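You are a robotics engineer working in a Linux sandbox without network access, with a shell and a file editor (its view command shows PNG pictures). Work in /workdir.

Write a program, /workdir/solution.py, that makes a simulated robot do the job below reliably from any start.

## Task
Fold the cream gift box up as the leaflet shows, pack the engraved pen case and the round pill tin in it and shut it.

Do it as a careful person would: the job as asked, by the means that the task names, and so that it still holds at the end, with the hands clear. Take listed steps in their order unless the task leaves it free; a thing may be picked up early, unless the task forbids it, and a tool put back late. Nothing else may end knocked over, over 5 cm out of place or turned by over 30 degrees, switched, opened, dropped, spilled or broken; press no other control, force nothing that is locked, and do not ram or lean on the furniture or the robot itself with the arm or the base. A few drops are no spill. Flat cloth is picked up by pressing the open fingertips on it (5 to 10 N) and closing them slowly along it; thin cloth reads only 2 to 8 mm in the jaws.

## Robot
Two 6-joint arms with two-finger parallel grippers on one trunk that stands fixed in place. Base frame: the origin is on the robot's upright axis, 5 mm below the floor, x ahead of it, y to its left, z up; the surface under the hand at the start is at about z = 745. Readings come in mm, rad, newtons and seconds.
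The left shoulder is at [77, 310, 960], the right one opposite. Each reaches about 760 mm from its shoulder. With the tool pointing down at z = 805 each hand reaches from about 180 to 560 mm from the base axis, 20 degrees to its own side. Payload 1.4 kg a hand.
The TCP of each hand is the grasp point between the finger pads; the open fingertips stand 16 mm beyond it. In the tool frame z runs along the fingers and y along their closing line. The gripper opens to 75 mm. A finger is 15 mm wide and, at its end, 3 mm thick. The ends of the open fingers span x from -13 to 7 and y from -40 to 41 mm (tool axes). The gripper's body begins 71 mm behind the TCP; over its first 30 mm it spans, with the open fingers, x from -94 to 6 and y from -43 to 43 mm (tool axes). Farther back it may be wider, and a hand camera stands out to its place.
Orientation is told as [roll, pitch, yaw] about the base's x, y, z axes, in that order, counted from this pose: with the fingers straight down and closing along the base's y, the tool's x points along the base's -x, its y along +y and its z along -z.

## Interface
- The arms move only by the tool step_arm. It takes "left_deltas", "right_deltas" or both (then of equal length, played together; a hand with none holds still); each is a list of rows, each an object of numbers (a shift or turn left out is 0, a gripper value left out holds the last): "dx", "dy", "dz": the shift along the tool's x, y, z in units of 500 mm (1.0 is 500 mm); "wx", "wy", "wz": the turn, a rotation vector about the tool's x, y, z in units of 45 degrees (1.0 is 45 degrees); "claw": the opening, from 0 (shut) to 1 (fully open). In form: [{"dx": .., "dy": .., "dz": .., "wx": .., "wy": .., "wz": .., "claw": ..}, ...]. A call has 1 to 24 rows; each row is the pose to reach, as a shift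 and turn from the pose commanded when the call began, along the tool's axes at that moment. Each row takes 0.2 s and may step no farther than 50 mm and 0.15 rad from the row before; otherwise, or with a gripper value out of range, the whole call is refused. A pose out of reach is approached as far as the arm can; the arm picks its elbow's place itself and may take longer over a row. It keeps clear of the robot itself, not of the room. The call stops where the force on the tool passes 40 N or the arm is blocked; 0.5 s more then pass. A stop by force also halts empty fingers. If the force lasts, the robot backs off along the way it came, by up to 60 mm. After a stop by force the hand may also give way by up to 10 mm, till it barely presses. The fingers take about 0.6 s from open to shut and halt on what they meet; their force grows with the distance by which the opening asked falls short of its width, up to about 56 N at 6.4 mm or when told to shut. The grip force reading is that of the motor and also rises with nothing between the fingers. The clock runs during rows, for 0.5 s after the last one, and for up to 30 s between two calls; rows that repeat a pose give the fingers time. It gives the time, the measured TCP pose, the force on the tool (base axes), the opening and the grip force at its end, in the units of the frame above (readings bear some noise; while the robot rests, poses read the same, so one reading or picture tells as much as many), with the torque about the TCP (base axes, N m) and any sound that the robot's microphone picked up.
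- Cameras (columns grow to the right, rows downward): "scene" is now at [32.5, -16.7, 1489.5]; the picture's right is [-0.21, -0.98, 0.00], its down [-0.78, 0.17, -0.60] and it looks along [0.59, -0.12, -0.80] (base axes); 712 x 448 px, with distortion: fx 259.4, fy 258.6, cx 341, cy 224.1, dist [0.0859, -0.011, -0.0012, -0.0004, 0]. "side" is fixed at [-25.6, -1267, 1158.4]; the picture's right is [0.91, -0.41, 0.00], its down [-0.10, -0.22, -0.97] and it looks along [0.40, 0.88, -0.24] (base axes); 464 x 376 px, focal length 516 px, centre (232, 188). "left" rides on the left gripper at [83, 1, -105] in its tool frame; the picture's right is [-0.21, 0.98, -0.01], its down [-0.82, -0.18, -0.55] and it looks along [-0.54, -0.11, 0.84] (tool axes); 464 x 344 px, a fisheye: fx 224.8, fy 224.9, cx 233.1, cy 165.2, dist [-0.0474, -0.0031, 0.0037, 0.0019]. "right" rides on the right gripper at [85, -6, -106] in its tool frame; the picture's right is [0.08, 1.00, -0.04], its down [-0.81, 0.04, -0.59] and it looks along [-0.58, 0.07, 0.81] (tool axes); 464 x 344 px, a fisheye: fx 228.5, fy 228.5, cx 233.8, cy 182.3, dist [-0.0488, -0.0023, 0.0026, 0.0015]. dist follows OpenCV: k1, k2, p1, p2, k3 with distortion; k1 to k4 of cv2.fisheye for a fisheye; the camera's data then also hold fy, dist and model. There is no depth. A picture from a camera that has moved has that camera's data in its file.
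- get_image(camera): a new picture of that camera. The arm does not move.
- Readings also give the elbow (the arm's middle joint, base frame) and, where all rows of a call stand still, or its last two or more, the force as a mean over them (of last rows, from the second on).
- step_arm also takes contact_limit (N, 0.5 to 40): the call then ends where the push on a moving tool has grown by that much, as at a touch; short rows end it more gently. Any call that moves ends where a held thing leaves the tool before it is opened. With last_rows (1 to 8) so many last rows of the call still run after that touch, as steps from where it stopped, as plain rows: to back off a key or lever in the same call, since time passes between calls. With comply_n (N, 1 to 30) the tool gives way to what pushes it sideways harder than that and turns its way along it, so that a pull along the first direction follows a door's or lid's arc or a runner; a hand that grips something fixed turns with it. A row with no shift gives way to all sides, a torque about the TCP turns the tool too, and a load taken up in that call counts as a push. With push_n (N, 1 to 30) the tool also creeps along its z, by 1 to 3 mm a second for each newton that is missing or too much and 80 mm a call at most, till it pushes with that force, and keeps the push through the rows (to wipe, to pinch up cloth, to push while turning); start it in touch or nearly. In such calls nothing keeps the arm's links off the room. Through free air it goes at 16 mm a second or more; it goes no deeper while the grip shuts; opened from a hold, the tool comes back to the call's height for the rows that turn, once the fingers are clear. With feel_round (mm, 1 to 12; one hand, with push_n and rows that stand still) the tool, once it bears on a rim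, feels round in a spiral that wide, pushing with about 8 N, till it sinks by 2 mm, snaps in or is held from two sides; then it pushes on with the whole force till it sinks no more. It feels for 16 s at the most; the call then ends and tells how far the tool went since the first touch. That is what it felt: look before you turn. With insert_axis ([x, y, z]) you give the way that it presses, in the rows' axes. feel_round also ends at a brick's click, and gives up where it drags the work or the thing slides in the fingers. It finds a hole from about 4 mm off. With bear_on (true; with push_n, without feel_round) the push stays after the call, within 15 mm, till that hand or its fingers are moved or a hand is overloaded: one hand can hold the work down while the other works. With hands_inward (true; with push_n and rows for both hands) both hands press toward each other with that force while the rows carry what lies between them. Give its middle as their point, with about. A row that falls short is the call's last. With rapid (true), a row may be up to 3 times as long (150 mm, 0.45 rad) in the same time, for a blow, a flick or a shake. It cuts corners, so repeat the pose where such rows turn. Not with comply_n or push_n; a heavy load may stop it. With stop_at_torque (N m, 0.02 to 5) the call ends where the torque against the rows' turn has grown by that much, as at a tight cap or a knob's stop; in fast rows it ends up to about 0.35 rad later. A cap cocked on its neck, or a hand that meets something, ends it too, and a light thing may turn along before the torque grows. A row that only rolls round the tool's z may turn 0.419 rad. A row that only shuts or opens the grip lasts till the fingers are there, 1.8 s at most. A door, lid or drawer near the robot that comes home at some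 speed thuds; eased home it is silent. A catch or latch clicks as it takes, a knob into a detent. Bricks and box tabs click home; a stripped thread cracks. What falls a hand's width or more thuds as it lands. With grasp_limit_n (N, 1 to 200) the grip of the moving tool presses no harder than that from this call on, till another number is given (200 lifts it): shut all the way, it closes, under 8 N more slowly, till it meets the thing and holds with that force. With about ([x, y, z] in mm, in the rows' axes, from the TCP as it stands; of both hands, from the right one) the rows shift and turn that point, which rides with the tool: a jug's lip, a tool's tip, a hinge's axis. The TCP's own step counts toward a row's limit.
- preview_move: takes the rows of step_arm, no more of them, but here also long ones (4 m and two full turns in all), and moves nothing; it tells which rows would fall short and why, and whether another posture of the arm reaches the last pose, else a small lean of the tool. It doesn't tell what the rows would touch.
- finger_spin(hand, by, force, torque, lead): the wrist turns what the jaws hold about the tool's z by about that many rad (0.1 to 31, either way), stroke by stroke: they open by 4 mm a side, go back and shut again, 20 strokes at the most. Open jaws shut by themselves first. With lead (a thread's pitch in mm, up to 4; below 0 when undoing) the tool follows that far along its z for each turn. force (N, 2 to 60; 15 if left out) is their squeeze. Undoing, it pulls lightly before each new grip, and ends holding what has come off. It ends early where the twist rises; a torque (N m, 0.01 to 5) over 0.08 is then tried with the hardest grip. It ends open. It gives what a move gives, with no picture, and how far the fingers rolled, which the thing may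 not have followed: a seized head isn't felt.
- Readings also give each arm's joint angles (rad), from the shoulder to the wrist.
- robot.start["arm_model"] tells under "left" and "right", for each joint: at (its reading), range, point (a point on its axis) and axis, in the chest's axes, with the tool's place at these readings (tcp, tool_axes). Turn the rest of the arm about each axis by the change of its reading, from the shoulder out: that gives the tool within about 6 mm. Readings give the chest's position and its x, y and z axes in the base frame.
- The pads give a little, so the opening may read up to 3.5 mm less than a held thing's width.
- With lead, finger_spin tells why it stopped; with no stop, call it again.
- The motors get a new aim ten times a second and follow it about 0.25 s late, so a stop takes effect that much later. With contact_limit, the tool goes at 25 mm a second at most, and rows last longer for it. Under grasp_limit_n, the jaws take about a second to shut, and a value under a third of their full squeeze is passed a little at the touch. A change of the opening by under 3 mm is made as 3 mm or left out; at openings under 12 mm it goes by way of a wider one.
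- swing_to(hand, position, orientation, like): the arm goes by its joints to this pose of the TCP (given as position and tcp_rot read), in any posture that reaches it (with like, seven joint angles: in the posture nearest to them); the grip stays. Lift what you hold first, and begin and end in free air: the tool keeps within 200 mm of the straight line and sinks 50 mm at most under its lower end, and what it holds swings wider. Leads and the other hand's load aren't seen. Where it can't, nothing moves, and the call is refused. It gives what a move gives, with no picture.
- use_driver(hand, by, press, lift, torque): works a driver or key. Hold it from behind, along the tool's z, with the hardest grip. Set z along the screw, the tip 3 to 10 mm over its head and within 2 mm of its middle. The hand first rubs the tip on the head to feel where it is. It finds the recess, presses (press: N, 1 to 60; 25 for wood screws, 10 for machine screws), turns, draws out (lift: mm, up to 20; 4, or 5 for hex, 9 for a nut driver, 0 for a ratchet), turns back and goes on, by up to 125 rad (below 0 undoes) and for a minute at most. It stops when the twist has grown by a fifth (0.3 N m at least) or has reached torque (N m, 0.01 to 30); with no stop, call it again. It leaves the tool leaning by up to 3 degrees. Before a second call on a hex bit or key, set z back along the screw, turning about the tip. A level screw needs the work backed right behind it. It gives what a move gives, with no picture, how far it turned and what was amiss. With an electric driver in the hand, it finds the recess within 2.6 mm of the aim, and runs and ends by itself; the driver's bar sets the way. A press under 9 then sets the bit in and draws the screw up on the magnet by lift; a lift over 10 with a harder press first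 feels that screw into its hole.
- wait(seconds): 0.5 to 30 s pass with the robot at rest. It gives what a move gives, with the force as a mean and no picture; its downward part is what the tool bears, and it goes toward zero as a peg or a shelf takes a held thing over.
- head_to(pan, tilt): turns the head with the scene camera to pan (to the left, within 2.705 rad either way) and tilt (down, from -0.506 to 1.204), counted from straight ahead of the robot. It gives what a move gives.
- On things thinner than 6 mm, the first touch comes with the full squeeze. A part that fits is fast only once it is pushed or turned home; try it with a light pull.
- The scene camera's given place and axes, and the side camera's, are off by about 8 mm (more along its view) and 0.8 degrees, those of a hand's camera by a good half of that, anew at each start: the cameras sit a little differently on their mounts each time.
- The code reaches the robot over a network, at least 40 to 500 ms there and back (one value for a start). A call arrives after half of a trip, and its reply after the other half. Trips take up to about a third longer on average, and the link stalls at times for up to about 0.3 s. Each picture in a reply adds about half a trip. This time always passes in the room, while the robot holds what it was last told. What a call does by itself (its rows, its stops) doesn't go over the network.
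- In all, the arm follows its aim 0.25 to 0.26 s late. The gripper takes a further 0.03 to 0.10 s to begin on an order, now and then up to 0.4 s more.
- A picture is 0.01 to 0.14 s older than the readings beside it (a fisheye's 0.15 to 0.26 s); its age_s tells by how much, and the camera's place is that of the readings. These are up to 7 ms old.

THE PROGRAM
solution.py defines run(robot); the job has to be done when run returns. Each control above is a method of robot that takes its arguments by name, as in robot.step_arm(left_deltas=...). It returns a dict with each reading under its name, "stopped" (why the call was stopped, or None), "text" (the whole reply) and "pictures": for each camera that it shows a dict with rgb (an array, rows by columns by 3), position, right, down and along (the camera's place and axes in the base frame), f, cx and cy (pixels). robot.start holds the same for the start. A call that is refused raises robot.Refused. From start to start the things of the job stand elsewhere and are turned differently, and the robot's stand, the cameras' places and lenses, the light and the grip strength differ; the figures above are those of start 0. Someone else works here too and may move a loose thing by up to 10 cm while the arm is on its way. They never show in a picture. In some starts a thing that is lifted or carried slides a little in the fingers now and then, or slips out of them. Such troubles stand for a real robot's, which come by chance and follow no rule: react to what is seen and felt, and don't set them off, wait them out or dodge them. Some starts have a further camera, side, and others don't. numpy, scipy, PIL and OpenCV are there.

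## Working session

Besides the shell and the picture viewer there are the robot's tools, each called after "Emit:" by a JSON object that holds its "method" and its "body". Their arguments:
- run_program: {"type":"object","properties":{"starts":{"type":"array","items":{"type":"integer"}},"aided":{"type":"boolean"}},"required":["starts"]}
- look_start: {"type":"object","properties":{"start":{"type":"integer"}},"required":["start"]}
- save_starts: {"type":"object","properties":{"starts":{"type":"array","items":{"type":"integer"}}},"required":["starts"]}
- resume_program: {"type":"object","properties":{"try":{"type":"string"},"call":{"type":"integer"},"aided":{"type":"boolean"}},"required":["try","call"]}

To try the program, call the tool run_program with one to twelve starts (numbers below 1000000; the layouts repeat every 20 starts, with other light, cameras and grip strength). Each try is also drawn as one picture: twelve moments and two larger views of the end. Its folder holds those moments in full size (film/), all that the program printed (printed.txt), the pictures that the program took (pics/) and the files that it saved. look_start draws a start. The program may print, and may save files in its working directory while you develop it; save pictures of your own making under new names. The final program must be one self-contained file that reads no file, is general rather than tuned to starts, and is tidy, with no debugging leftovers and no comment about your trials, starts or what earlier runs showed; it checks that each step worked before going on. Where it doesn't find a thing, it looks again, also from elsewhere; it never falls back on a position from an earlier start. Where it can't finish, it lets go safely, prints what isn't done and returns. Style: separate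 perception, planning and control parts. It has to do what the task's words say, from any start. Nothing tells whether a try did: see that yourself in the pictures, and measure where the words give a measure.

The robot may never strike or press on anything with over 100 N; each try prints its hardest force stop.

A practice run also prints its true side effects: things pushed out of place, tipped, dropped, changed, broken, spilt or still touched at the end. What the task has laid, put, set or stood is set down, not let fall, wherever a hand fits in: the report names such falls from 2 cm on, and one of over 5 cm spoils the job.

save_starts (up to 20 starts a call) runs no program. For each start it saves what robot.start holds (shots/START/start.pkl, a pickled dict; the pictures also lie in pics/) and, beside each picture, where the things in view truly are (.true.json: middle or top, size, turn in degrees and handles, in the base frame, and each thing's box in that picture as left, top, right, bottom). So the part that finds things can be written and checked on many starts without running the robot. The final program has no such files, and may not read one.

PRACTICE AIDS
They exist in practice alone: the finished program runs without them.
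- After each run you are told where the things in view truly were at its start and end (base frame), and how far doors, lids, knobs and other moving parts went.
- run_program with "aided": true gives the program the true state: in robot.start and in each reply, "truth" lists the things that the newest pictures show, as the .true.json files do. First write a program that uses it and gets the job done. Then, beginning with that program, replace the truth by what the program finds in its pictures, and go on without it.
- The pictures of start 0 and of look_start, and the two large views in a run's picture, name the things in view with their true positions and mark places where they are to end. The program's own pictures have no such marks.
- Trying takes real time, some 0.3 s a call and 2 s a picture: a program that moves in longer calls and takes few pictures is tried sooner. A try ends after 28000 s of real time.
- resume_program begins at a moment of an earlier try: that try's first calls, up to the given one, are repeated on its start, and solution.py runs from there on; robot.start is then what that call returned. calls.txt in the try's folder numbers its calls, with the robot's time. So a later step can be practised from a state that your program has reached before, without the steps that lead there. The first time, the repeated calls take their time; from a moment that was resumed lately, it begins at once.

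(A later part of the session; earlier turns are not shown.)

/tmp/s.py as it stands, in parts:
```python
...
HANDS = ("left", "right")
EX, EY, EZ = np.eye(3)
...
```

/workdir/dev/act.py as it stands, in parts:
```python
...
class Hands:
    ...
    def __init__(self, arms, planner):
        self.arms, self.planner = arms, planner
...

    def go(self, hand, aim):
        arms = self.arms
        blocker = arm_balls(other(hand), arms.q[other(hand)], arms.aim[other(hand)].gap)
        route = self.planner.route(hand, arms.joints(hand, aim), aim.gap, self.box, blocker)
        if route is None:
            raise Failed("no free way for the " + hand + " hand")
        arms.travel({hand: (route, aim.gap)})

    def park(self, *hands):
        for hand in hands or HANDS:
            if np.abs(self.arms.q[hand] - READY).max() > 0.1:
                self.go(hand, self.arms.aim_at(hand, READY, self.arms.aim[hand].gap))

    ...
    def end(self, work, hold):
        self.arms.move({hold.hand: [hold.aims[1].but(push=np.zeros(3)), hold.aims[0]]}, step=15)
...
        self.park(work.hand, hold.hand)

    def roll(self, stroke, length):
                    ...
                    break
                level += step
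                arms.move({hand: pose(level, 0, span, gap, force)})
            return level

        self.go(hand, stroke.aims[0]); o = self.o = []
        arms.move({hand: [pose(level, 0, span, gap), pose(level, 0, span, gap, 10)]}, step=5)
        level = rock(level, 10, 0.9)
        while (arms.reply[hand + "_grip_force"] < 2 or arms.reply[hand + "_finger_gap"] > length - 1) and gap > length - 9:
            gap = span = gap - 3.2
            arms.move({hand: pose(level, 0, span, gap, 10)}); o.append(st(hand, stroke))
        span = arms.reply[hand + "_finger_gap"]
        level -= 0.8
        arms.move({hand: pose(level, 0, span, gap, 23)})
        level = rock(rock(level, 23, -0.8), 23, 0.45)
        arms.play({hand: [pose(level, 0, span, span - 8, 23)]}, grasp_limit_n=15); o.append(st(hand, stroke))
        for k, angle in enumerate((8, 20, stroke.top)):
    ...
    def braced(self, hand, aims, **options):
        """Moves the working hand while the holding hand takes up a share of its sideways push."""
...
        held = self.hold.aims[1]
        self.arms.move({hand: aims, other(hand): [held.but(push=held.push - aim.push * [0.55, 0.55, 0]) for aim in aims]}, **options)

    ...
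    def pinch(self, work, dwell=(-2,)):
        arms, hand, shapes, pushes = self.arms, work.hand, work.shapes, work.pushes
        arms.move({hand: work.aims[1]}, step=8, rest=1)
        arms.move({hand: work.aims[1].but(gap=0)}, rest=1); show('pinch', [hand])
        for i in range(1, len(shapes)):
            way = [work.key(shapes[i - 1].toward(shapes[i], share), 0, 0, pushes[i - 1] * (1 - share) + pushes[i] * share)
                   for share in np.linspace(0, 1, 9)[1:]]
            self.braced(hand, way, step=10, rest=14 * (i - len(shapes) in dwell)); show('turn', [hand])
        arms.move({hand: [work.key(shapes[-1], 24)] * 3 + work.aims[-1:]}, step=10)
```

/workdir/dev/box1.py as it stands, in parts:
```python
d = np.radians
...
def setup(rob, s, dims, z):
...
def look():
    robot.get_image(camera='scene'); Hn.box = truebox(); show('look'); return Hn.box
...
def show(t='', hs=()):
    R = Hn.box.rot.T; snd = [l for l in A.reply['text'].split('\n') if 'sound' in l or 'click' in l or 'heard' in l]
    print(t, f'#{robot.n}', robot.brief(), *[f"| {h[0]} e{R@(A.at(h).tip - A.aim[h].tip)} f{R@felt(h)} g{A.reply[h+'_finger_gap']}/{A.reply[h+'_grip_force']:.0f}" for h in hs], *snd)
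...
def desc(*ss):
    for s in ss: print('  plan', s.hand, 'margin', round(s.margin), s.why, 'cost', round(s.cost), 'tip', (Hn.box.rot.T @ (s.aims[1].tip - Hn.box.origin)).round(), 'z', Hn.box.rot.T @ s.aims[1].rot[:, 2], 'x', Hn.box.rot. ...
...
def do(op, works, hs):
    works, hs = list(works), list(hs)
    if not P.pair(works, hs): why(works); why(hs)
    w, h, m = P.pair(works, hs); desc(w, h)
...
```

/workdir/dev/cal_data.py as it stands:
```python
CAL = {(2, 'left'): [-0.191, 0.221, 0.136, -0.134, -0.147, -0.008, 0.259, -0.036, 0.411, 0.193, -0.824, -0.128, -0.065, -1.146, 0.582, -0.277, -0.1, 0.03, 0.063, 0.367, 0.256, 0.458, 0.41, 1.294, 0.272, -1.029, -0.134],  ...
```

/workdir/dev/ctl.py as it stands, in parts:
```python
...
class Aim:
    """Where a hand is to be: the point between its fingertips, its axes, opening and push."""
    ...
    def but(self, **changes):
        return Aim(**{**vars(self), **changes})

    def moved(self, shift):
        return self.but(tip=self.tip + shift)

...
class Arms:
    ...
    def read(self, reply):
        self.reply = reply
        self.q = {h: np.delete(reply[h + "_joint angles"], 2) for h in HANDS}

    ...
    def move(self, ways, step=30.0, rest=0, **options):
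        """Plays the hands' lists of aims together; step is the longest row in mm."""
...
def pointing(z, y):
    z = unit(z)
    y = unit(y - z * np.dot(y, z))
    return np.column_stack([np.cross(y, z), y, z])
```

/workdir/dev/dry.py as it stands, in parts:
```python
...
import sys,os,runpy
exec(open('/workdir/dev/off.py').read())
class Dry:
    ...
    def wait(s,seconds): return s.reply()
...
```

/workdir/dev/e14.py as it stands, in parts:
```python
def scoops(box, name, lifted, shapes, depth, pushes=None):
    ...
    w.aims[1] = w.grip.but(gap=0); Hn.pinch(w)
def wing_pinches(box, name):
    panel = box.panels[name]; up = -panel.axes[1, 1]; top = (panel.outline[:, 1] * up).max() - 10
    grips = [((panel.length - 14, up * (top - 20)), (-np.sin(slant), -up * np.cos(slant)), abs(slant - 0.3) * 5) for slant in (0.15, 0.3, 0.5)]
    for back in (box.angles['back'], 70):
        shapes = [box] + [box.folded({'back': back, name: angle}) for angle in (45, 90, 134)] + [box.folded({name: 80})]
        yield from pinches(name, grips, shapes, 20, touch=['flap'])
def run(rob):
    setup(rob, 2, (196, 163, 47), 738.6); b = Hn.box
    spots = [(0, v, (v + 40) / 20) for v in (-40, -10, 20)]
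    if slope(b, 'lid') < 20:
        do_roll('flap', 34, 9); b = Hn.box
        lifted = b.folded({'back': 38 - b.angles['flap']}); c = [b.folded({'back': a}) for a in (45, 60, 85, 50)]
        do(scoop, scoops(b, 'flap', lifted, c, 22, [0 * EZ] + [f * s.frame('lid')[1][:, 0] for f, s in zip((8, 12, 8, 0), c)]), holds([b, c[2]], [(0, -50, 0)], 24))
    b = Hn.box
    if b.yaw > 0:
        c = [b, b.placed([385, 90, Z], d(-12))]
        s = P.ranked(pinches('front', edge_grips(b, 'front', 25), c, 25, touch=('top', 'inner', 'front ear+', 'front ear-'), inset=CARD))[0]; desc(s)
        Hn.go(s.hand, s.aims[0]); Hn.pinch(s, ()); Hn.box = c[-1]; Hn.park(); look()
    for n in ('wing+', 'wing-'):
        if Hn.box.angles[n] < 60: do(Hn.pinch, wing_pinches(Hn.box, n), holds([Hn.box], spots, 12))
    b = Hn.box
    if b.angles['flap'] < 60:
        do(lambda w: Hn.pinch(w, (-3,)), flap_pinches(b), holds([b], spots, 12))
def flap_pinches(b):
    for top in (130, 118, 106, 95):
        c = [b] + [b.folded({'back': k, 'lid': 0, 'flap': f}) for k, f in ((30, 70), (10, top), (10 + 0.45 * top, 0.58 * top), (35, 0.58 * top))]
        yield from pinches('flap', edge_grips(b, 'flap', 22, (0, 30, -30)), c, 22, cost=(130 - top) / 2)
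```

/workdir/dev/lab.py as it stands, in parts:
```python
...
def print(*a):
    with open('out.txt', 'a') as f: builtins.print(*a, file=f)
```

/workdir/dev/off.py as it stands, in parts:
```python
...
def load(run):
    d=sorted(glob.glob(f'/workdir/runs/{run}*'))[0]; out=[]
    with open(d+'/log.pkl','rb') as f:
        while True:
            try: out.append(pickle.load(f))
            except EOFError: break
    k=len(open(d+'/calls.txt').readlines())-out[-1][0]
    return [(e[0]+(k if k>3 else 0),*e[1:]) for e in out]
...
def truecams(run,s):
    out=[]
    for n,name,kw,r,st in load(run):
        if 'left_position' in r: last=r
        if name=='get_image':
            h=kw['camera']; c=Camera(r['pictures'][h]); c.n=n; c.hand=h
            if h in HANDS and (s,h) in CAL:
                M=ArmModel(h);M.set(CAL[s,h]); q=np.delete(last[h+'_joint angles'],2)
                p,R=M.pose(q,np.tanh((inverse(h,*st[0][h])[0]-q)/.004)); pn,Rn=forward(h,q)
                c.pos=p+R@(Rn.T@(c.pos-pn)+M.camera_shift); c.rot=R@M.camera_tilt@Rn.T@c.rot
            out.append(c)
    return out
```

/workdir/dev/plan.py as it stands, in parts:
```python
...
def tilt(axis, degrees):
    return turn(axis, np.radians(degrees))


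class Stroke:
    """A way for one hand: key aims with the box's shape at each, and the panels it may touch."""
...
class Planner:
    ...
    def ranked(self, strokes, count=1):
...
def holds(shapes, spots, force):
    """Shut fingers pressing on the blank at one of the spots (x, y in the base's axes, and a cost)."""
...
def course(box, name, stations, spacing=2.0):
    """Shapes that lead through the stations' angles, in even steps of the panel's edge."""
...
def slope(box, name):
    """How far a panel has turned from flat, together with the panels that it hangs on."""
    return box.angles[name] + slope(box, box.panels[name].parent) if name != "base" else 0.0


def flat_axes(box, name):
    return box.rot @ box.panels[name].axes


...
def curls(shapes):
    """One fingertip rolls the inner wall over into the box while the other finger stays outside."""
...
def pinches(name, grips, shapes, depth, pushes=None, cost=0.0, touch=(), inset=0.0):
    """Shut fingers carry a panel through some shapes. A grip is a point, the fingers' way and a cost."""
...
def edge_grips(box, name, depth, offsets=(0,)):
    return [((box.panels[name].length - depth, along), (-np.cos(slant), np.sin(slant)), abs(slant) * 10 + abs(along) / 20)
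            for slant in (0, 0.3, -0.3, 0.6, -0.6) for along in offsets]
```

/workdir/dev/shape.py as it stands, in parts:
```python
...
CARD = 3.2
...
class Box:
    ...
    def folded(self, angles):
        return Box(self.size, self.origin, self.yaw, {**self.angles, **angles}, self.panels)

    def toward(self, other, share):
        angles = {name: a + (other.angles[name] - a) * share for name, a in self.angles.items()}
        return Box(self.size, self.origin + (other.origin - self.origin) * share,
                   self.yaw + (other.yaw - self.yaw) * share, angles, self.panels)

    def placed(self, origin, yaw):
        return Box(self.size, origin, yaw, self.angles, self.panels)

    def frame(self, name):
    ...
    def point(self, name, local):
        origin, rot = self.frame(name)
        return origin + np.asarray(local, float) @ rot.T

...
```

```bash
cd /workdir && python3 - <<'P'
s=open('/workdir/dev/act.py').read()
s=s.replace("""        held = self.hold.aims[1]
""","""        if self.hold is None:
            return self.arms.move({hand: aims}, **options)
        held = self.hold.aims[1]
""")
s=s.replace("self.box = None","self.box = self.hold = None")
s=s.replace("        self.park(work.hand, hold.hand)","        self.hold = None\n        self.park(work.hand, hold.hand)")
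s=s.replace("arms.move({hand: way}, step=10, rest=14","self.braced(hand, way, step=10, rest=14")
open('/workdir/dev/act.py','w').write(s)
s=open('/workdir/dev/e14.py').read()
s=s.replace("(60, 85, 50)","(45, 60, 85, 50)").replace("scoops(b, 'flap', lifted, c, 22), holds([b, c[1]], spots, 12))","scoops(b, 'flap', lifted, c, 22, [0 * EZ] + [f * s.frame('lid')[1][:, 0] for f, s in zip((8, 12, 8, 0), c)]), holds([b, c[2]], [(0, -50, 0)], 24))")
open('/workdir/dev/e14.py','w').write(s)
P
cat > dev/e15.py <<'P'
def closers(box):
    axes = flat_axes(box, 'lid'); L = box.panels['lid'].length
    for hand, sign, cant in product(HANDS, (1, -1), (0, 15, -15, 30, -30)):
        def key(shape, r, lean, press=0.0, shove=0.0, off=0.0, sign=sign, cant=cant):
            rot = axes @ tilt(EY, lean) @ tilt(EX, cant) @ pointing(-EZ, sign * EX)
            tip = shape.point('lid', [r, 0, -CARD / 2 - 2 - off])
            return Aim(tip + rot[:, 1] * sign * 27, rot, 54, press * shape.frame('lid')[1][:, 2] - shove * axes[:, 0])
        up = box.folded({'back': 80, 'lid': 8}); S = lambda a: box.folded({'back': 90, 'lid': a, 'wing+': 90, 'wing-': 90})
        keys = [(key(box, L - 25, 60, off=40), box), (key(box, L - 25, 60), box), (key(up, L - 25, 50), up), (key(up, 45, 45), up), (key(S(62), 45, 40, 5, 5), S(62)), (key(S(90), 45, 28, 8, 5), S(90))]
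        yield Stroke(hand, keys, ('lid', 'back', 'flap', 'back ear+', 'back ear-'), abs(cant) / 5, key=key, up=up, S=S)
def tuckers(box):
    axes = flat_axes(box, 'front')
    for hand, spin, cant, lean in product(HANDS, (0, 180, 90, -90), (0, 15, -15, 30, -30), (60, 50)):
        rot = axes @ tilt(EY, lean) @ tilt(EX, cant) @ tilt(EZ, spin) @ pointing(-EZ, EX)
        def key(shape, name, r, force=0.0, off=0.0, rot=rot):
            return Aim(shape.point(name, [r, 0, -CARD / 2]) + axes[:, 0] * off, rot, 0, -force * axes[:, 0])
        S = lambda a, f: box.folded({'back': 90, 'lid': a, 'flap': f, 'wing+': 90, 'wing-': 90})
        keys = [(key(box, 'front', 25, 0, 30), box), (key(box, 'front', 25), S(62, 65)), (key(S(62, 105), 'flap', 20, 6), S(62, 105)), (key(S(79, 105), 'flap', 20, 6), S(79, 105))]
        yield Stroke(hand, keys, ('lid', 'flap', 'front', 'top', 'inner', 'front ear+', 'front ear-'), abs(cant) / 5 + (60 - lean) / 3 + (spin % 180) / 30, key=key)
def shut():
    b = Hn.box; c = P.ranked(closers(b))[0]; t = P.ranked(tuckers(b))[0]; desc(c, t); h, g = c.hand, t.hand; L = b.panels['lid'].length
    def mv(tag, x, y, **k): A.move({h: x, g: y}, step=8, **k); show(tag, [h, g])
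    Hn.go(g, t.aims[0]); Hn.go(h, c.aims[0]); stop = lambda f: t.key(b, 'front', 25, f)
    mv('touch', c.aims[1], stop(0))
    mv('up', [c.key(b.toward(c.up, k), L - 25, 60 - 10 * k, 1) for k in np.linspace(0, 1, 5)], stop(1))
    mv('down', c.key(c.up, 45, 45, 2.5), stop(2.5))
    for a in (10, 25, 40, 52, 60): mv(a, c.key(c.S(a), 45, 45 - a / 12, 4, a / 15), stop(4))
    F = lambda a, f: c.S(a).folded({'flap': f}); f0 = b.angles['flap']
    mv('leave', c.key(c.S(60), 45, 40, 4, 0), [t.key(b, 'front', 25, 0, 35), t.key(F(60, f0), 'flap', 22, 0, 35), t.key(F(60, f0), 'flap', 22, 0, 3)])
    for a, f, k in ((60, 75, 3), (60, 90, 6), (62, 105, 8), (66, 108, 9), (72, 108, 9), (76, 108, 9), (80, 108, 9)):
        mv((a, f), c.key(c.S(a), 45, 45 - a / 6, 4, k), t.key(F(a, f), 'flap', 22, k))
    mv('off', c.key(c.S(82), 45, 30, 6, 2), t.key(F(80, 100), 'flap', 22, 0, 25))
    mv('on', c.key(c.S(90), 45, 28, 10, 4), A.aim[g].moved(40 * EZ))
    top = A.aim[g].but(tip=c.S(90).point('lid', [L - 15, 0, -CARD / 2]))
    mv('top', A.aim[h], [top.moved(35 * EZ), top])
    for f in (5, 12, 20): mv(f, A.aim[h], top.but(push=-f * EZ))
    mv('free', [c.key(c.S(90), 45, 28), c.key(c.S(90), 25, 28, off=40)], [top, top.moved(50 * EZ)]); A.read(robot.wait(seconds=5)); show('wait')
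    Hn.box = c.S(90); Hn.park(); look()
run0 = run
def run(rob): run0(rob); shut()
P
cat dev/e14.py dev/e15.py > dev/e16.py; bash dev/mk e16 041 366 && python3 dev/dry.py 2 2>&1 | tail -3; grep -E 'plan|why' /tmp/dry/out.txt | cut -c1-300 | tail -3
```

```text
dry ok 114 calls 307 s
  plan left margin 25 reach cost 2 tip [  0. -10.   3.] z [ 0.1 -0.4 -0.9] x [-0.2  0.9 -0.4]
  plan right margin 19 wing+ cost 3 tip [   0. -240.   76.] z [-0.3  0.8 -0.5] x [-1.  -0.2  0.1]
  plan left margin 25 reach cost 0 tip [-0. 83. 27.] z [-0.  -0.9 -0.5] x [-1. -0.  0.]
```

Emit:
{"method": "resume_program", "body": {"try": "041_start2", "call": 366, "aided": true}}

```text
start 2: the program crashed; ended at 1171 s after 47 calls; force stops 0; side effects: none; picture: runs/042_start2/film.png
truly, at the start (base frame, mm): cream gift box middle [381.0, 112.0, 740.0], turned -168.0 degrees; engraved pen case middle [459.0, -290.0, 749.0], turned 173.0 degrees; cream gift box inside top [381.0, 110.0, 742.0], turned -168.0 degrees; round pill tin middle [393.0, 386.0, 748.0], turned 4.0 degrees; cream gift box wall top middle [354.0, 241.0, 740.0], turned to -0.0 degrees (shut 90.0, open 0.0); cream gift box front wall middle [360.0, 215.0, 740.0], turned to -0.0 degrees (shut 90.0, open 0.0); cream gift box inner wall middle [349.0, 267.0, 740.0], turned to 0.0 degrees (shut 90.0, open 0.0); cream gift box left front ear middle [478.0, 242.0, 740.0], turned to -0.0 degrees (shut 90.0, open 0.0); cream gift box right front ear middle [240.0, 193.0, 740.0], turned to -0.0 degrees (shut 90.0, open 0.0); cream gift box left side middle [500.0, 136.0, 740.0], turned to 0.0 degrees (shut 90.0, open 0.0); cream gift box right side middle [262.0, 88.0, 740.0], turned to 0.0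 degrees (shut 90.0, open 0.0); cream gift box back wall middle [402.0, 9.0, 740.0], turned to -0.0 degrees (shut 90.0, open 0.0); cream gift box left back ear middle [521.0, 34.0, 740.0], turned to 0.0 degrees (shut 90.0, open 0.0); cream gift box right back ear middle [283.0, -15.0, 740.0], turned to 0.0 degrees (shut 90.0, open 0.0); cream gift box lid flap middle [441.0, -182.0, 740.0], turned to 0.0 degrees (shut 90.0, open 0.0); cream gift box lid middle [422.0, -89.0, 740.0], turned to 0.0 degrees (shut 90.0, open 0.0)
truly, at the end (base frame, mm): cream gift box middle [385.0, 87.0, 740.0], turned 167.0 degrees; engraved pen case middle [460.0, -290.0, 749.0], turned 173.0 degrees; cream gift box inside top [385.0, 85.0, 742.0], turned 167.0 degrees; round pill tin middle [393.0, 386.0, 748.0], turned 4.0 degrees; cream gift box lid flap middle [333.0, -150.0, 886.0], turned to 13.7 degrees (shut 90.0, open 0.0); cream gift box wall top middle [402.0, 163.0, 788.0], turned to 69.8 degrees (shut 90.0, open 0.0); cream gift box left lid wing middle [445.0, -98.0, 831.0], turned to 75.3 degrees (shut 90.0, open 0.0); cream gift box front wall middle [403.0, 166.0, 764.0], turned to 89.8 degrees (shut 90.0, open 0.0); cream gift box inner wall middle [402.0, 160.0, 766.0], turned to 108.8 degrees (shut 90.0, open 0.0); cream gift box lid middle [347.0, -86.0, 817.0], turned to 14.9 degrees (shut 90.0, open 0.0)
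truly, parts that move: cream gift box wall top turns from 90 (shut) to 0 (open) degrees: -0 at the start, -0 to 75.1 on the way, 69.8 at the end; cream gift box front wall turns from 90 (shut) to 0 (open) degrees: -0 at the start, -0 to 89.9 on the way, 89.8 at the end; cream gift box inner wall turns from 90 (shut) to 0 (open) degrees: 0 at the start, 0 to 108.8 on the way, 108.8 at the end; cream gift box left front ear turns from 90 (shut) to 0 (open) degrees: -0 at the start, -0 to -0 on the way, -0 at the end; cream gift box right front ear turns from 90 (shut) to 0 (open) degrees: -0 at the start, -0 to -0 on the way, -0 at the end; cream gift box left side turns from 90 (shut) to 0 (open) degrees: 0 at the start, 0 to 89.1 on the way, 88.3 at the end; cream gift box right side turns from 90 (shut) to 0 (open) degrees: 0 at the start, 0 to 88.8 on the way, 88.3 at the end; cream gift box back wall turns from 90 (shut) to 0 (open) degrees: -0 at the start, -0 to 69.8 on the way, 29.4 at the end
Traceback (most recent call last):
  File "solution.py", line 983, in run
    def run(rob): run0(rob); shut()
                  ~~~~^^^^^
  File "solution.py", line 936, in run
    if Hn.box.angles[n] < 60: do(Hn.pinch, wing_pinches(Hn.box, n), holds([Hn.box], spots, 12))
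                              ~~^^^^^^^^^^^^^^^^^^^^^^^^^^^^^^^^^^^^^^^^^^^^^^^^^^^^^^^^^^^^^^^
  File "solution.py", line 890, in do
    w, h, m = P.pair(works, hs); desc(w, h)
    ^^^^^^^
TypeError: cannot unpack non-iterable NoneType object
```

```bash
cd /workdir; bash dev/out | cut -c1-260
```

```text
== 042_start2
 plan right margin 25 reach cost 6 tip [0 -299 16] z [0.6 0.7 -0.5] x [-0.8 0.4 -0.3]
 plan left margin 18 wing- cost 0 tip [-0 -50 3] z [0.2 -0.4 -0.9] x [-0.9 -0.5 0 ]
sc #372 top=75 flap=16 front=90 inner=104 fe+=90 fe-=90 side+=89 side-=89 be+=75 be-=75 box=(396,92,740,4,0) | r e[1.3 2.7 5.5] f[-0.2 -0.3 -1.3] g27.9/0
sc #373 | r e[0.7 4.7 5 ] f[-0.8 -0.9 -2.8] g27.9/0
sc #374 | r e[0.2 -3.7 -1.4] f[0 2 -3.2] g27.9/0
sc #375 back=6 lid=5 | r e[0.2 -1.4 -1.8] f[-0.1 -0.2 1.5] g28.2/0
sc #376 back=12 lid=10 | r e[-2.3 -2.4 -4.4] f[0.9 0.7 1.2] g28.2/0
pinch #379 | r e[-1.6 -1 -4.6] f[-0.2 -0.2 1.1] g2.0/59
turn #380 flap=13 back=19 lid=31 box=(399,87,740,4,0) | r e[0.8 -5.5 -7 ] f[-4.3 -6.2 10.6] g2.0/59
turn #381 top=72 flap=11 inner=106 back=25 be+=79 be-=79 lid=43 box=(403,79,740,3,0) | r e[1.2 -12.9 -10.4] f[-4.5 -4.5 15.5] g2.0/59
turn #383 back=70 be+=88 be-=88 lid=20 | r e[3.3 -11.9 -0.3] f[-1.9 1 11.1] g2.0/59
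turn #384 back=34 be+=83 be-=83 lid=22 | r e[-1.3 -8.3 0.7] f[2.4 2.6 -1.4] g2.0/59
look #390 flap=14 back=30 lid=16
 plan left margin 25 reach cost 0 tip [0 78 24] z [-0 -0 -1] x [-1 0 0]
pinch #393 inner=108 box=(404,75,740,2,0) | l e[-0.9 -2.5 0.2] f[0.4 0.2 -0.9] g8.5/59
turn #394 box=(386,87,741,-12,0) | l e[-0.8 -1.3 -0.3] f[0.7 -0.2 -1.8] g8.5/59
look #397 top=70
 plan right margin 10 flap cost 0 tip [118 -205 105] z [-0.3 0.7 -0.7] x [-1 -0.2 0.2]
 plan left margin 24 side+ cost 0 tip [0 -40 3] z [0.1 -0.4 -0.9] x [-1 -0.2 0 ]
pinch #403 be+=81 be-=81 | r e[-1.1 1.8 -0.9] f[-0 -0.7 0.6] g2.0/59
turn #404 wing+=44 | r e[-0.1 1 -1.2] f[0.1 0.1 -1 ] g2.0/59
turn #405 wing+=90 | r e[-0.8 1.5 -1.9] f[-0.3 -0.7 1.1] g2.0/59
turn #406 wing+=134 | r e[-1 2.3 -0.9] f[-1.1 -1.2 1.7] g2.0/59
turn #407 wing+=80 | r e[-0.6 0.9 -1.4] f[-0.5 -0.9 1.1] g2.0/59
look #413 wing+=75
why right -10 deck reach [2, -10, 55, 105, 128, 96, 106] room [(14, 'deck'), (-10, 'deck'), (35, 'deck'), (31, 'flap'), (7, 'flap'), (32, 'flap'), (60, 'deck')] [104 -56 307 -19 151 -178]
why right -10 deck reach [2, -10, 67, 29, 29, 96, 106] room [(14, 'deck'), (-10, 'deck'), (41, 'flap'), (30, 'flap'), (8, 'flap'), (32, 'flap'), (60, 'deck')] [104 -56 307 -19 151 -178]
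why right -16 deck reach [-4, -13, 71, 133, 162, 122, 134] room [(8, 'deck'), (-16, 'deck'), (33, 'deck'), (42, 'flap'), (8, 'flap'), (45, 'flap'), (62, 'deck')] [125 -45 308 -33 181 -163]
why left 25 reach reach [194, 205] room [(75, 'top'), (28, 'front')] [49 47 191 53 118 -103]
why left 25 reach reach [181, 189] room [(47, 'top'), (32, 'inner')] [41 45 193 56 116 -112]
why right 25 reach reach [98, 98] room [(64, 'lid'), (32, 'lid')] [85 105 131 54 132 -66]
```

```bash
cd /workdir && python3 - <<'P'
s=open('/workdir/dev/e14.py').read()
i=s.index("    b = Hn.box\n    if b.yaw > 0"); j=s.index("def flap_pinches")
s=s[:i]+"""    for n in ('wing-', 'wing+'):
        arrange(lambda b: wing_pinches(b, n)); do(Hn.pinch, wing_pinches(Hn.box, n), holds([Hn.box], spots, 12))
    arrange(flap_pinches); b = Hn.box
    do(lambda w: Hn.pinch(w, (-3,)), flap_pinches(b), holds([b], spots, 12))
def arrange(make):
    b = Hn.box
    poses = [b.placed([x, y, Z], d(w)) for x, y, w in product((350, 380, 410, 440), (50, 100), (8, 0, -8, -16, -24))]
    for c in [b] + sorted(poses, key=lambda c: np.linalg.norm(c.origin - b.origin) + 200 * abs(c.yaw - b.yaw)):
        s = P.ranked(make(c))
        if s and s[0].margin > 3: break
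    if c is not b:
        s = P.ranked(pinches('front', edge_grips(b, 'front', 25), [b, c], 25, touch=('top', 'inner', 'front ear+', 'front ear-'), inset=CARD))[0]; desc(s)
        Hn.go(s.hand, s.aims[0]); A.move({s.hand: s.aims[0]}, grasp_limit_n=18); Hn.pinch(s, ()); A.move({s.hand: s.aims[-1]}, grasp_limit_n=200); Hn.box = c; Hn.park(); look()
"""+s[j:]
open('/workdir/dev/e14.py','w').write(s)
s=open('/workdir/dev/e15.py').read()
s=s.replace("def shut():\n","def shut():\n    arrange(closers)\n")
open('/workdir/dev/e15.py','w').write(s)
P
cat dev/e14.py dev/e15.py > dev/e16.py; bash dev/mk e16 041 366 && python3 dev/dry.py 2 2>&1 | tail -3
```

```text
dry ok 114 calls 312 s
```

Emit:
{"method": "resume_program", "body": {"try": "041_start2", "call": 366, "aided": true}}

```text
start 2: the program crashed; ended at 1359 s after 98 calls; force stops 0; side effects: none; picture: runs/043_start2/film.png
truly, at the start (base frame, mm): cream gift box middle [381.0, 112.0, 740.0], turned -168.0 degrees; engraved pen case middle [459.0, -290.0, 749.0], turned 173.0 degrees; cream gift box inside top [381.0, 110.0, 742.0], turned -168.0 degrees; round pill tin middle [393.0, 386.0, 748.0], turned 4.0 degrees; cream gift box wall top middle [354.0, 241.0, 740.0], turned to -0.0 degrees (shut 90.0, open 0.0); cream gift box front wall middle [360.0, 215.0, 740.0], turned to -0.0 degrees (shut 90.0, open 0.0); cream gift box inner wall middle [349.0, 267.0, 740.0], turned to 0.0 degrees (shut 90.0, open 0.0); cream gift box left front ear middle [478.0, 242.0, 740.0], turned to -0.0 degrees (shut 90.0, open 0.0); cream gift box right front ear middle [240.0, 193.0, 740.0], turned to -0.0 degrees (shut 90.0, open 0.0); cream gift box left side middle [500.0, 136.0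, 740.0], turned to 0.0 degrees (shut 90.0, open 0.0); cream gift box right side middle [262.0, 88.0, 740.0], turned to 0.0 degrees (shut 90.0, open 0.0); cream gift box back wall middle [402.0, 9.0, 740.0], turned to -0.0 degrees (shut 90.0, open 0.0); cream gift box left back ear middle [521.0, 34.0, 740.0], turned to 0.0 degrees (shut 90.0, open 0.0); cream gift box right back ear middle [283.0, -15.0, 740.0], turned to 0.0 degrees (shut 90.0, open 0.0); cream gift box lid flap middle [441.0, -182.0, 740.0], turned to 0.0 degrees (shut 90.0, open 0.0); cream gift box lid middle [422.0, -89.0, 740.0], turned to 0.0 degrees (shut 90.0, open 0.0)
truly, at the end (base frame, mm): cream gift box middle [419.0, 19.0, 740.0], turned 173.0 degrees; engraved pen case middle [461.0, -290.0, 749.0], turned 173.0 degrees; cream gift box inside top [419.0, 17.0, 742.0], turned 173.0 degrees; round pill tin middle [393.0, 386.0, 748.0], turned 4.0 degrees; cream gift box lid flap middle [387.0, -249.0, 831.0], turned to 55.4 degrees (shut 90.0, open 0.0); cream gift box left lid wing middle [494.0, -184.0, 797.0], turned to 75.1 degrees (shut 90.0, open 0.0); cream gift box lid middle [396.0, -177.0, 780.0], turned to 14.8 degrees (shut 90.0, open 0.0); cream gift box right lid wing middle [299.0, -161.0, 797.0], turned to 74.9 degrees (shut 90.0, open 0.0); cream gift box wall top middle [433.0, 138.0, 771.0], turned to 41.9 degrees (shut 90.0, open 0.0); cream gift box inner wall middle [431.0, 119.0, 786.0], turned to 72.7 degrees (shut 90.0, open 0.0)
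truly, parts that move: cream gift box wall top turns from 90 (shut) to 0 (open) degrees: -0 at the start, -0 to 75.1 on the way, 41.9 at the end; cream gift box front wall turns from 90 (shut) to 0 (open) degrees: -0 at the start, -0 to 89.9 on the way, 36.2 at the end; cream gift box inner wall turns from 90 (shut) to 0 (open) degrees: 0 at the start, 0 to 108.3 on the way, 72.7 at the end; cream gift box left front ear turns from 90 (shut) to 0 (open) degrees: -0 at the start, -0 to 84.1 on the way, 75.4 at the end; cream gift box right front ear turns from 90 (shut) to 0 (open) degrees: -0 at the start, -0 to 84.1 on the way, 78.4 at the end; cream gift box left side turns from 90 (shut) to 0 (open) degrees: 0 at the start, 0 to 89.1 on the way, 81.7 at the end; cream gift box right side turns from 90 (shut) to 0 (open) degrees: 0 at the start, 0 to 88.8 on the way, 79.8 at the end; cream gift box back wall turns from 90 (shut) to 0 (open) degrees: -0 at the start, -0 to 69.6 on the way, 9.8 at the end
Traceback (most recent call last):
  File "solution.py", line 987, in run
    def run(rob): run0(rob); shut()
                             ~~~~^^
  File "solution.py", line 968, in shut
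    b = Hn.box; c = P.ranked(closers(b))[0]; t = P.ranked(tuckers(b))[0]; desc(c, t); h, g = c.hand, t.hand; L = b.panels['lid'].length
                    ~~~~~~~~~~~~~~~~~~~~^^^
IndexError: list index out of range
```

```bash
cd /workdir; bash dev/out | cut -c1-260 | tail -n +14 | grep -v -E '^turn.*wing'
```

```text
look #390 flap=14 back=30 lid=16
 plan left margin 25 reach cost 0 tip [0 78 24] z [0 -0 -1] x [-1 -0 0]
pinch #394 inner=108 | l e[-2.2 -1.8 -2 ] f[-0.1 0.6 1.8] g8.8/28
turn #395 box=(442,98,741,-16,0) | l e[-0.4 -0.9 -1.1] f[0.1 0.2 0 ] g8.8/28
look #399 top=42 front=52 inner=73 fe+=83 fe-=83 side+=85 side-=85 back=28 be+=80 be-=76 box=(485,240,740,-8,0)
 plan right margin 8 flap cost 0 tip [-118 -206 104] z [0.3 0.7 -0.7] x [1 -0.2 0.2]
 plan left margin 19 inner cost 0 tip [0 -40 3] z [0.1 -0.4 -0.9] x [-1 -0.1 0 ]
pinch #406 be+=75 | r e[-1.4 0.4 -2.5] f[-0.2 -0.4 0.1] g2.0/59
look #416 wing-=75
 plan left margin 25 reach cost 3 tip [0 93 21] z [0.3 -0.6 -0.8] x [-1 -0.2 -0.2]
pinch #420 top=34 inner=82 box=(490,219,740,-10,0) | l e[4.8 -4.9 21.6] f[4.6 -1 -9.2] g14.6/14
turn #421 top=40 front=34 inner=76 fe+=76 fe-=77 side+=83 side-=81 back=26 box=(421,63,740,-9,0) | l e[9.1 -0.9 11.6] f[-1.9 0 -1.7] g0.0/1
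look #425 front=40 inner=74 fe-=79 box=(420,59,740,-8,0)
 plan right margin 7 flap cost 1 tip [118 -211 98] z [-0.1 0.7 -0.6] x [-1 -0.1 0.1]
 plan left margin 25 reach cost 0 tip [-0 -40 3] z [0.1 -0.4 -0.9] x [-1 -0.1 0 ]
pinch #430 | r e[-2.3 2.8 -3.5] f[-1.8 -1.8 1.5] g2.0/59
look #439 wing+=75
 plan right margin 25 reach cost 18 tip [0 -248 137] z [0.6 0.5 -0.6] x [-0.8 0.4 -0.4]
 plan left margin 25 reach cost 0 tip [0 -40 3] z [0.1 -0.4 -0.9] x [-1 -0.2 0 ]
pinch #445 | r e[-0.9 0.1 -2.3] f[-0.9 -0.8 0.6] g2.0/59
turn #446 flap=64 back=18 lid=17 | r e[-0.5 4.5 0.8] f[0.8 -0.5 -1.4] g2.0/59
turn #447 flap=102 back=0 lid=13 | r e[0.5 1.5 0.3] f[-0.8 -0.2 0.8] g2.0/59
turn #448 flap=55 back=38 lid=25 | r e[0.5 1.1 -3.7] f[-1.9 -0.8 1.7] g2.0/59
turn #449 back=21 lid=19 | r e[0.9 3.1 -0.2] f[-1.7 -1 1.4] g2.0/59
look #455 back=12 lid=16
 plan left margin 25 reach cost 0 tip [-0 96 18] z [-0 -0.8 -0.6] x [-1 -0 0]
pinch #459 top=44 front=27 fe-=76 back=10 box=(420,21,740,-7,0) | l e[1.1 -3.4 8.9] f[1.4 -1.2 -4.1] g0.7/0
turn #460 top=42 front=36 fe-=78 box=(419,19,740,-7,0) | l e[1 -1.8 2.4] f[0.7 -0.4 -1.6] g0.3/0
look #464 
```

```bash
cd /workdir && cat > dev/tr.py <<'P'
exec(open('/workdir/dev/off.py').read())
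run,h,n0,n1=sys.argv[1],sys.argv[2],int(sys.argv[3]),int(sys.argv[4])
for n,name,kw,r,st in load(run):
    if n0<=n<=n1:
        T={t['name'].replace('cream gift box','').strip():t for t in r.get('truth') or []}
        print(n,name,len(kw.get(h+'_deltas',[])),r.get(h+'_position'),r.get(h+'_finger_gap'),r.get(h+'_grip_force'),[T[k]['now'] for k in ('front wall','wall top','inner wall') if k in T],T.get('',{}).get('centre'),[l for l in r['text'].split('\n') if 'heard' in l],r['stopped'] or '')
P
python3 dev/tr.py 043 left 391 399; python3 dev/tr.py 040 left 333 344
```

```text
391 step_arm 20 [398.6, 152.7, 829.9] 27.9 0.2 [89.8, 71.7, 107.0] [403.0, 79.0, 740.0] [] 
392 step_arm 1 [398.5, 152.7, 829.9] 27.9 0.0 [89.8, 71.7, 107.0] [403.0, 79.0, 740.0] [] 
393 step_arm 8 [398.8, 152.2, 780.6] 27.9 0.0 [89.8, 71.7, 107.0] [403.0, 79.0, 740.0] [] 
394 step_arm 3 [397.7, 152.7, 778.3] 8.8 28.0 [89.9, 71.8, 108.3] [403.0, 77.0, 740.0] [] 
395 step_arm 8 [461.2, 173.6, 779.1] 8.8 28.1 [89.9, 71.8, 108.3] [442.0, 98.0, 741.0] [] 
396 step_arm 8 [461.8, 173.9, 828.7] 24.1 1.1 [86.7, 53.5, 91.3] [447.0, 113.0, 764.0] [] 
397 step_arm 1 [461.9, 173.8, 828.5] 24.1 0.6 [86.6, 53.4, 91.2] [447.0, 113.0, 764.0] [] 
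398 step_arm 19 [393.8, 408.1, 1122.6] 23.8 0.1 [52.4, 41.6, 72.9] [485.0, 240.0, 740.0] [] 
399 get_image 0 None None None [52.4, 41.6, 72.9] [485.0, 240.0, 740.0] [] 
333 step_arm 5 [383.8, 162.6, 775.6] 10.9 2.8 [90.2, 61.6, 115.9] [396.0, 86.0, 743.0] [] 
334 step_arm 5 [383.9, 163.7, 775.1] 10.9 2.8 [90.0, 68.3, 111.0] [396.0, 86.0, 745.0] [] 
335 step_arm 5 [383.9, 164.4, 774.9] 10.9 3.7 [89.6, 80.3, 100.1] [396.0, 87.0, 746.0] ['heard: click, click'] 
336 step_arm 5 [384.0, 164.6, 774.8] 10.9 3.5 [89.6, 80.3, 100.1] [396.0, 87.0, 746.0] [] 
337 step_arm 5 [384.0, 165.2, 774.9] 11.2 4.7 [89.6, 80.9, 99.6] [396.0, 88.0, 747.0] [] 
338 step_arm 5 [384.9, 165.3, 774.9] 8.8 58.8 [89.7, 80.1, 100.4] [396.0, 90.0, 740.0] [] 
339 step_arm 4 [384.7, 168.9, 775.1] 14.6 0.0 [89.5, 77.9, 101.1] [395.0, 92.0, 740.0] [] 
340 step_arm 4 [385.0, 167.6, 775.1] 8.5 58.4 [90.4, 77.0, 103.4] [395.0, 92.0, 740.0] [] 
341 step_arm 0 [384.8, 167.3, 775.2] 8.5 59.2 [90.4, 76.9, 103.5] [396.0, 92.0, 740.0] [] 
342 step_arm 4 [384.6, 167.3, 775.2] 39.4 0.0 [89.6, 75.1, 103.7] [396.0, 92.0, 740.0] [] 
343 step_arm 3 [389.0, 163.9, 845.1] 39.4 0.1 [89.6, 75.1, 103.7] [396.0, 92.0, 740.0] [] 
344 get_image 0 None None None [89.6, 75.1, 103.7] [396.0, 92.0, 740.0] [] 
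```

```bash
cd /workdir && python3 - <<'P'
s=open('/workdir/dev/e14.py').read()
s=s[:s.index('def wing_pinches')]+'''
def run(rob):
    setup(rob, 2, (196, 163, 47), 738.6); b = Hn.box
    F = lambda *rows: [dict(zip(('front', 'top', 'inner'), r)) for r in rows]
    spots = [(0, v, (30 - v) / 20) for v in (30, 0, -30)]
    c = [b.folded(a) for a in F((20, 5, 16), (50, 5, 14), (84, 5, 14), (48, 0, 5))]
    do(scoop, scoops(b, 'inner', c[0], c[1:], 22, [f * s.frame('front')[1][:, 2] for f, s in zip((0, 1, 3, 0), c)]), holds([b, c[2]], spots, 20))
    b = Hn.box; depth = b.panels['inner'].length + 4.5
    c = [b.folded({'inner': 4})] + [b.folded(a) for a in F((35, 45, 4), (24, 110, 4), (36, 64, 4))]
    do(Hn.pinch, pinches('inner', edge_grips(b, 'inner', depth)[:1], c, depth, [f * s.frame('front')[1][:, 2] for f, s in zip((0, -5, -7, 0), c)], touch=['front']), holds(c[:1] + c[-2:], [(0, -104, 0)], 18))
    b = Hn.box; assert slope(b, 'inner') > 85
    c = course(b, 'inner', F((66, 68, 12), (74, 88, 30), (80, 92, 45)))
    do(Hn.curl, curls(c), holds([b, c[-1]], spots, 15))
'''
open('/workdir/dev/e17.py','w').write(s)
P
bash dev/mk e17 037 259 && python3 dev/dry.py 2 2>&1 | tail -3;  grep -E 'plan|why' /tmp/dry/out.txt | cut -c1-300
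```

```text
dry ok 60 calls 161 s
  plan left margin 25 reach cost 0 tip [  0. 161.  13.] z [-0.  -0.8 -0.7] x [-1.  0.  0.]
  plan right margin 19 back ear- cost 0 tip [-0. 30.  3.] z [ 0.5  0.5 -0.7] x [-0.8  0.6  0. ]
  plan left margin 13 front ear+ cost 0 tip [ -0. 114.  38.] z [-0.  -0.6 -0.8] x [-1.  0.  0.]
  plan right margin 25 reach cost 0 tip [   0. -104.    3.] z [ 0.   0.4 -0.9] x [-1.   0.1  0. ]
  plan left margin 18 front ear+ cost 0 tip [ -0. 145.  63.] z [-0.  -0.2 -1. ] x [-1.  0.  0.]
  plan right margin 18 inner cost 0 tip [-0. 30.  3.] z [ 0.5  0.5 -0.7] x [-0.8  0.6  0. ]
```

Emit:
{"method": "resume_program", "body": {"try": "037_start2", "call": 259, "aided": true}}

```text
start 2: the program crashed; ended at 907 s after 62 calls; force stops 0; side effects: the hand isn't clear of gift box; picture: runs/044_start2/film.png
truly, at the start (base frame, mm): cream gift box middle [381.0, 112.0, 740.0], turned -168.0 degrees; engraved pen case middle [459.0, -290.0, 749.0], turned 173.0 degrees; cream gift box inside top [381.0, 110.0, 742.0], turned -168.0 degrees; round pill tin middle [393.0, 386.0, 748.0], turned 4.0 degrees; cream gift box wall top middle [354.0, 241.0, 740.0], turned to -0.0 degrees (shut 90.0, open 0.0); cream gift box front wall middle [360.0, 215.0, 740.0], turned to -0.0 degrees (shut 90.0, open 0.0); cream gift box inner wall middle [349.0, 267.0, 740.0], turned to 0.0 degrees (shut 90.0, open 0.0); cream gift box left front ear middle [478.0, 242.0, 740.0], turned to -0.0 degrees (shut 90.0, open 0.0); cream gift box right front ear middle [240.0, 193.0, 740.0], turned to -0.0 degrees (shut 90.0, open 0.0); cream gift box left side middle [500.0, 136.0, 740.0], turned to 0.0 degrees (shut 90.0, open 0.0); cream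 gift box right side middle [262.0, 88.0, 740.0], turned to 0.0 degrees (shut 90.0, open 0.0); cream gift box back wall middle [402.0, 9.0, 740.0], turned to -0.0 degrees (shut 90.0, open 0.0); cream gift box left back ear middle [521.0, 34.0, 740.0], turned to 0.0 degrees (shut 90.0, open 0.0); cream gift box right back ear middle [283.0, -15.0, 740.0], turned to 0.0 degrees (shut 90.0, open 0.0); cream gift box lid flap middle [441.0, -182.0, 740.0], turned to 0.0 degrees (shut 90.0, open 0.0); cream gift box lid middle [422.0, -89.0, 740.0], turned to 0.0 degrees (shut 90.0, open 0.0)
truly, at the end (base frame, mm): cream gift box middle [396.0, 86.0, 740.0], turned -175.0 degrees; engraved pen case middle [459.0, -290.0, 749.0], turned 173.0 degrees; cream gift box inside top [397.0, 84.0, 742.0], turned -175.0 degrees; round pill tin middle [393.0, 386.0, 748.0], turned 4.0 degrees; cream gift box front wall middle [389.0, 167.0, 764.0], turned to 89.8 degrees (shut 90.0, open 0.0); cream gift box inner wall middle [390.0, 160.0, 766.0], turned to 108.5 degrees (shut 90.0, open 0.0); cream gift box wall top middle [390.0, 164.0, 788.0], turned to 69.7 degrees (shut 90.0, open 0.0); cream gift box right front ear middle [321.0, 158.0, 764.0], turned to 89.6 degrees (shut 90.0, open 0.0); cream gift box left front ear middle [459.0, 170.0, 764.0], turned to 89.6 degrees (shut 90.0, open 0.0); cream gift box right side middle [298.0, 77.0, 764.0], turned to 88.3 degrees (shut 90.0, open 0.0); cream gift box left side middle [495.0, 95.0, 764.0], turned to 88.3 degrees (shut 90.0, open 0.0); cream gift box right back ear middle [331.0, -5.0, 764.0], turned to 75.1 degrees (shut 90.0, open 0.0); cream gift box back wall middle [406.0, -19.0, 740.0], turned to -0.0 degrees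 (shut 90.0, open 0.0); cream gift box left back ear middle [477.0, 8.0, 764.0], turned to 75.0 degrees (shut 90.0, open 0.0); cream gift box lid middle [414.0, -118.0, 740.0], turned to 0.0 degrees (shut 90.0, open 0.0); cream gift box right lid wing middle [304.0, -131.0, 740.0], turned to 0.0 degrees (shut 90.0, open 0.0)
truly, parts that move: cream gift box wall top turns from 90 (shut) to 0 (open) degrees: -0 at the start, -3 to 101.6 on the way, 69.7 at the end; cream gift box front wall turns from 90 (shut) to 0 (open) degrees: -0 at the start, -0.6 to 90 on the way, 89.8 at the end; cream gift box inner wall turns from 90 (shut) to 0 (open) degrees: 0 at the start, 0 to 108.5 on the way, 108.5 at the end; cream gift box left front ear turns from 90 (shut) to 0 (open) degrees: -0 at the start, -1.7 to 133.7 on the way, 89.6 at the end; cream gift box right front ear turns from 90 (shut) to 0 (open) degrees: -0 at the start, -2 to 134 on the way, 89.6 at the end; cream gift box left side turns from 90 (shut) to 0 (open) degrees: 0 at the start, 0 to 90.6 on the way, 88.3 at the end; cream gift box right side turns from 90 (shut) to 0 (open) degrees: 0 at the start, 0 to 135.3 on the way, 88.3 at the end; cream gift box back wall turns from 90 (shut) to 0 (open) degrees: -0 at the start, -1 to 0.3 on the way, -0 at the end
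Traceback (most recent call last):
  File "solution.py", line 929, in run
    do(Hn.curl, curls(c), holds([b, c[-1]], spots, 15))
    ~~^^^^^^^^^^^^^^^^^^^^^^^^^^^^^^^^^^^^^^^^^^^^^^^^^
  File "solution.py", line 891, in do
    Hn.begin(w, h); op(w); Hn.box = w.keys[-1][1] if DRY else truebox(); Hn.end(w, h); look()
                    ~~^^^
  File "solution.py", line 811, in curl
    arms.move({hand: work.key(shape, 0, gap).but(push=-max(force, 12) * EZ)}); show('sq', [hand])
    ~~~~~~~~~^^^^^^^^^^^^^^^^^^^^^^^^^^^^^^^^^^^^^^^^^^^^^^^^^^^^^^^^^^^^^^^^
  File "solution.py", line 390, in move
    self.play({h: a + a[-1:] * rest for h, a in aims.items()}, **options)
    ~~~~~~~~~^^^^^^^^^^^^^^^^^^^^^^^^^^^^^^^^^^^^^^^^^^^^^^^^^^^^^^^^^^^^
  File "solution.py", line 413, in play
    raise Stopped(self.reply["stopped"] or [l for l in self.reply["text"].split('\n') if 'out of reach' in l])
<run_path>.Stopped: stopped in row 1 (left hand): the held thing left the tool; the commanded pose is now the measured one
```

```bash
cd /workdir; bash dev/out | cut -c1-700
```

```text
== 044_start2
 plan left margin 25 reach cost 0 tip [0 161 13] z [-0 -0.8 -0.7] x [-1 0 0]
 plan right margin 19 back ear- cost 0 tip [-0 30 3] z [0.5 0.5 -0.7] x [-0.8 0.6 0 ]
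sc #264 inner=14 fe+=75 fe-=75 side+=83 side-=79 be+=75 be-=75 box=(393,81,740,5,0) | l e[0.9 0.3 0 ] f[-0.3 -0.1 0.1] g27.9/0
sc #265 | l e[0.2 0.1 -1.4] f[-0.5 0.1 -0.9] g27.9/0
sc #266 | l e[1.9 6.9 -1.7] f[0.6 -3.5 -3.7] g27.9/0
sc #267 inner=17 top=3 front=6 | l e[0.8 5.1 -4.5] f[0.3 -1.9 -0.2] g28.2/0
sc #268 inner=22 top=7 front=14 | l e[0.9 5 -4.4] f[-1 -1.2 0.7] g28.2/1
pinch #271 | l e[1 5.4 -5.5] f[0.4 -1.4 0.2] g2.0/60
turn #272 fe+=77 front=43 side+=80 | l e[1.9 7.4 -3.9] f[-0.5 -2.4 -0.1] g2.0/59
turn #273 inner=15 top=3 fe+=88 fe-=88 front=85 side+=77 side-=74 | l e[1.3 2.8 -0.7] f[-0.5 -3.1 2.8] g2.0/60
turn #274 inner=10 top=-1 fe+=76 fe-=76 front=46 | l e[1.9 5.1 -2.2] f[-0.2 -1 0.6] g2.0/59
look #280 
 plan left margin 13 front ear+ cost 0 tip [-0 116 36] z [0 -0.7 -0.7] x [-1 -0 0]
 plan right margin 25 reach cost 0 tip [-0 -104 3] z [0 0.4 -0.9] x [-1 0.1 0 ]
pinch #286 inner=6 top=-3 | l e[-0.7 1.2 -0.9] f[0.5 -0.9 -0.8] g2.4/59
turn #287 inner=9 top=36 front=40 | l e[-1.4 -0.1 0.4] f[0.9 1.9 -7.4] g2.4/59
turn #289 top=102 fe+=80 fe-=82 front=28 | l e[-1.1 1.4 1.7] f[1.1 1.5 -6.2] g2.4/59
turn #290 top=60 fe+=76 fe-=76 front=37 | l e[-1 1.2 -0.4] f[0.5 -0.2 -0.4] g2.4/59
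look #296 inner=11 top=58
 plan left margin 17 front ear+ cost 0 tip [0 145 63] z [0 -0.2 -1 ] x [-1 -0 0]
 plan right margin 18 inner cost 0 tip [0 30 3] z [0.5 0.5 -0.7] x [-0.8 0.6 0 ]
follow 125:inner=14 top=60 front=51 box=(396,85,740,5,0) d3 f2; 136:top=66 fe+=80 fe-=78 front=58 d2 f2; 148:inner=17 fe+=83 fe-=86 front=65 d1 f2; 156:top=68 fe+=89 fe-=92 front=69 d2 f3; 166:inner=20 top=71 fe+=93 fe-=97 front=71 side+=79 side-=77 d3 f4; 178:top=74 fe+=99 fe-=104 front=75 side+=82 side-=81 d6 f4; 194:inner=24 top=87 fe+=94 fe-=101 side+=90 side-=91 d2 f5; 197:inner=28 top=84 d2 f6; 199:inner=32 top=82 fe+=92 fe-=98 d2 f8; 199:fe+=89 fe-=94 d2 f9; 201:inner=38 top=78 fe-=92 d1 f10; 203:inner=40 fe-=90 d1 f12; 203:inner=44 top=74 d1 f13; 208:inner=54 top=68 front=78 d1 f13; 215:inner=64 top=62 d1 f14;
sq #317 top=92 front=88 side-=89 | l e[-8.2 7.1 -19.5] f[-0.7 0.6 -4.5] g25.2/1
sq #318 inner=67 | l e[-7.9 6.6 -16.1] f[0.1 -0.1 -7.3] g22.8/4
sq #319 inner=69 | l e[-6.9 6.1 -12.8] f[0.4 -0.2 -9.5] g21.8/12
sq #320 inner=85 top=80 front=90 | l e[-7.1 5.6 -10.1] f[1.1 -0.6 -12.5] g18.7/11
```

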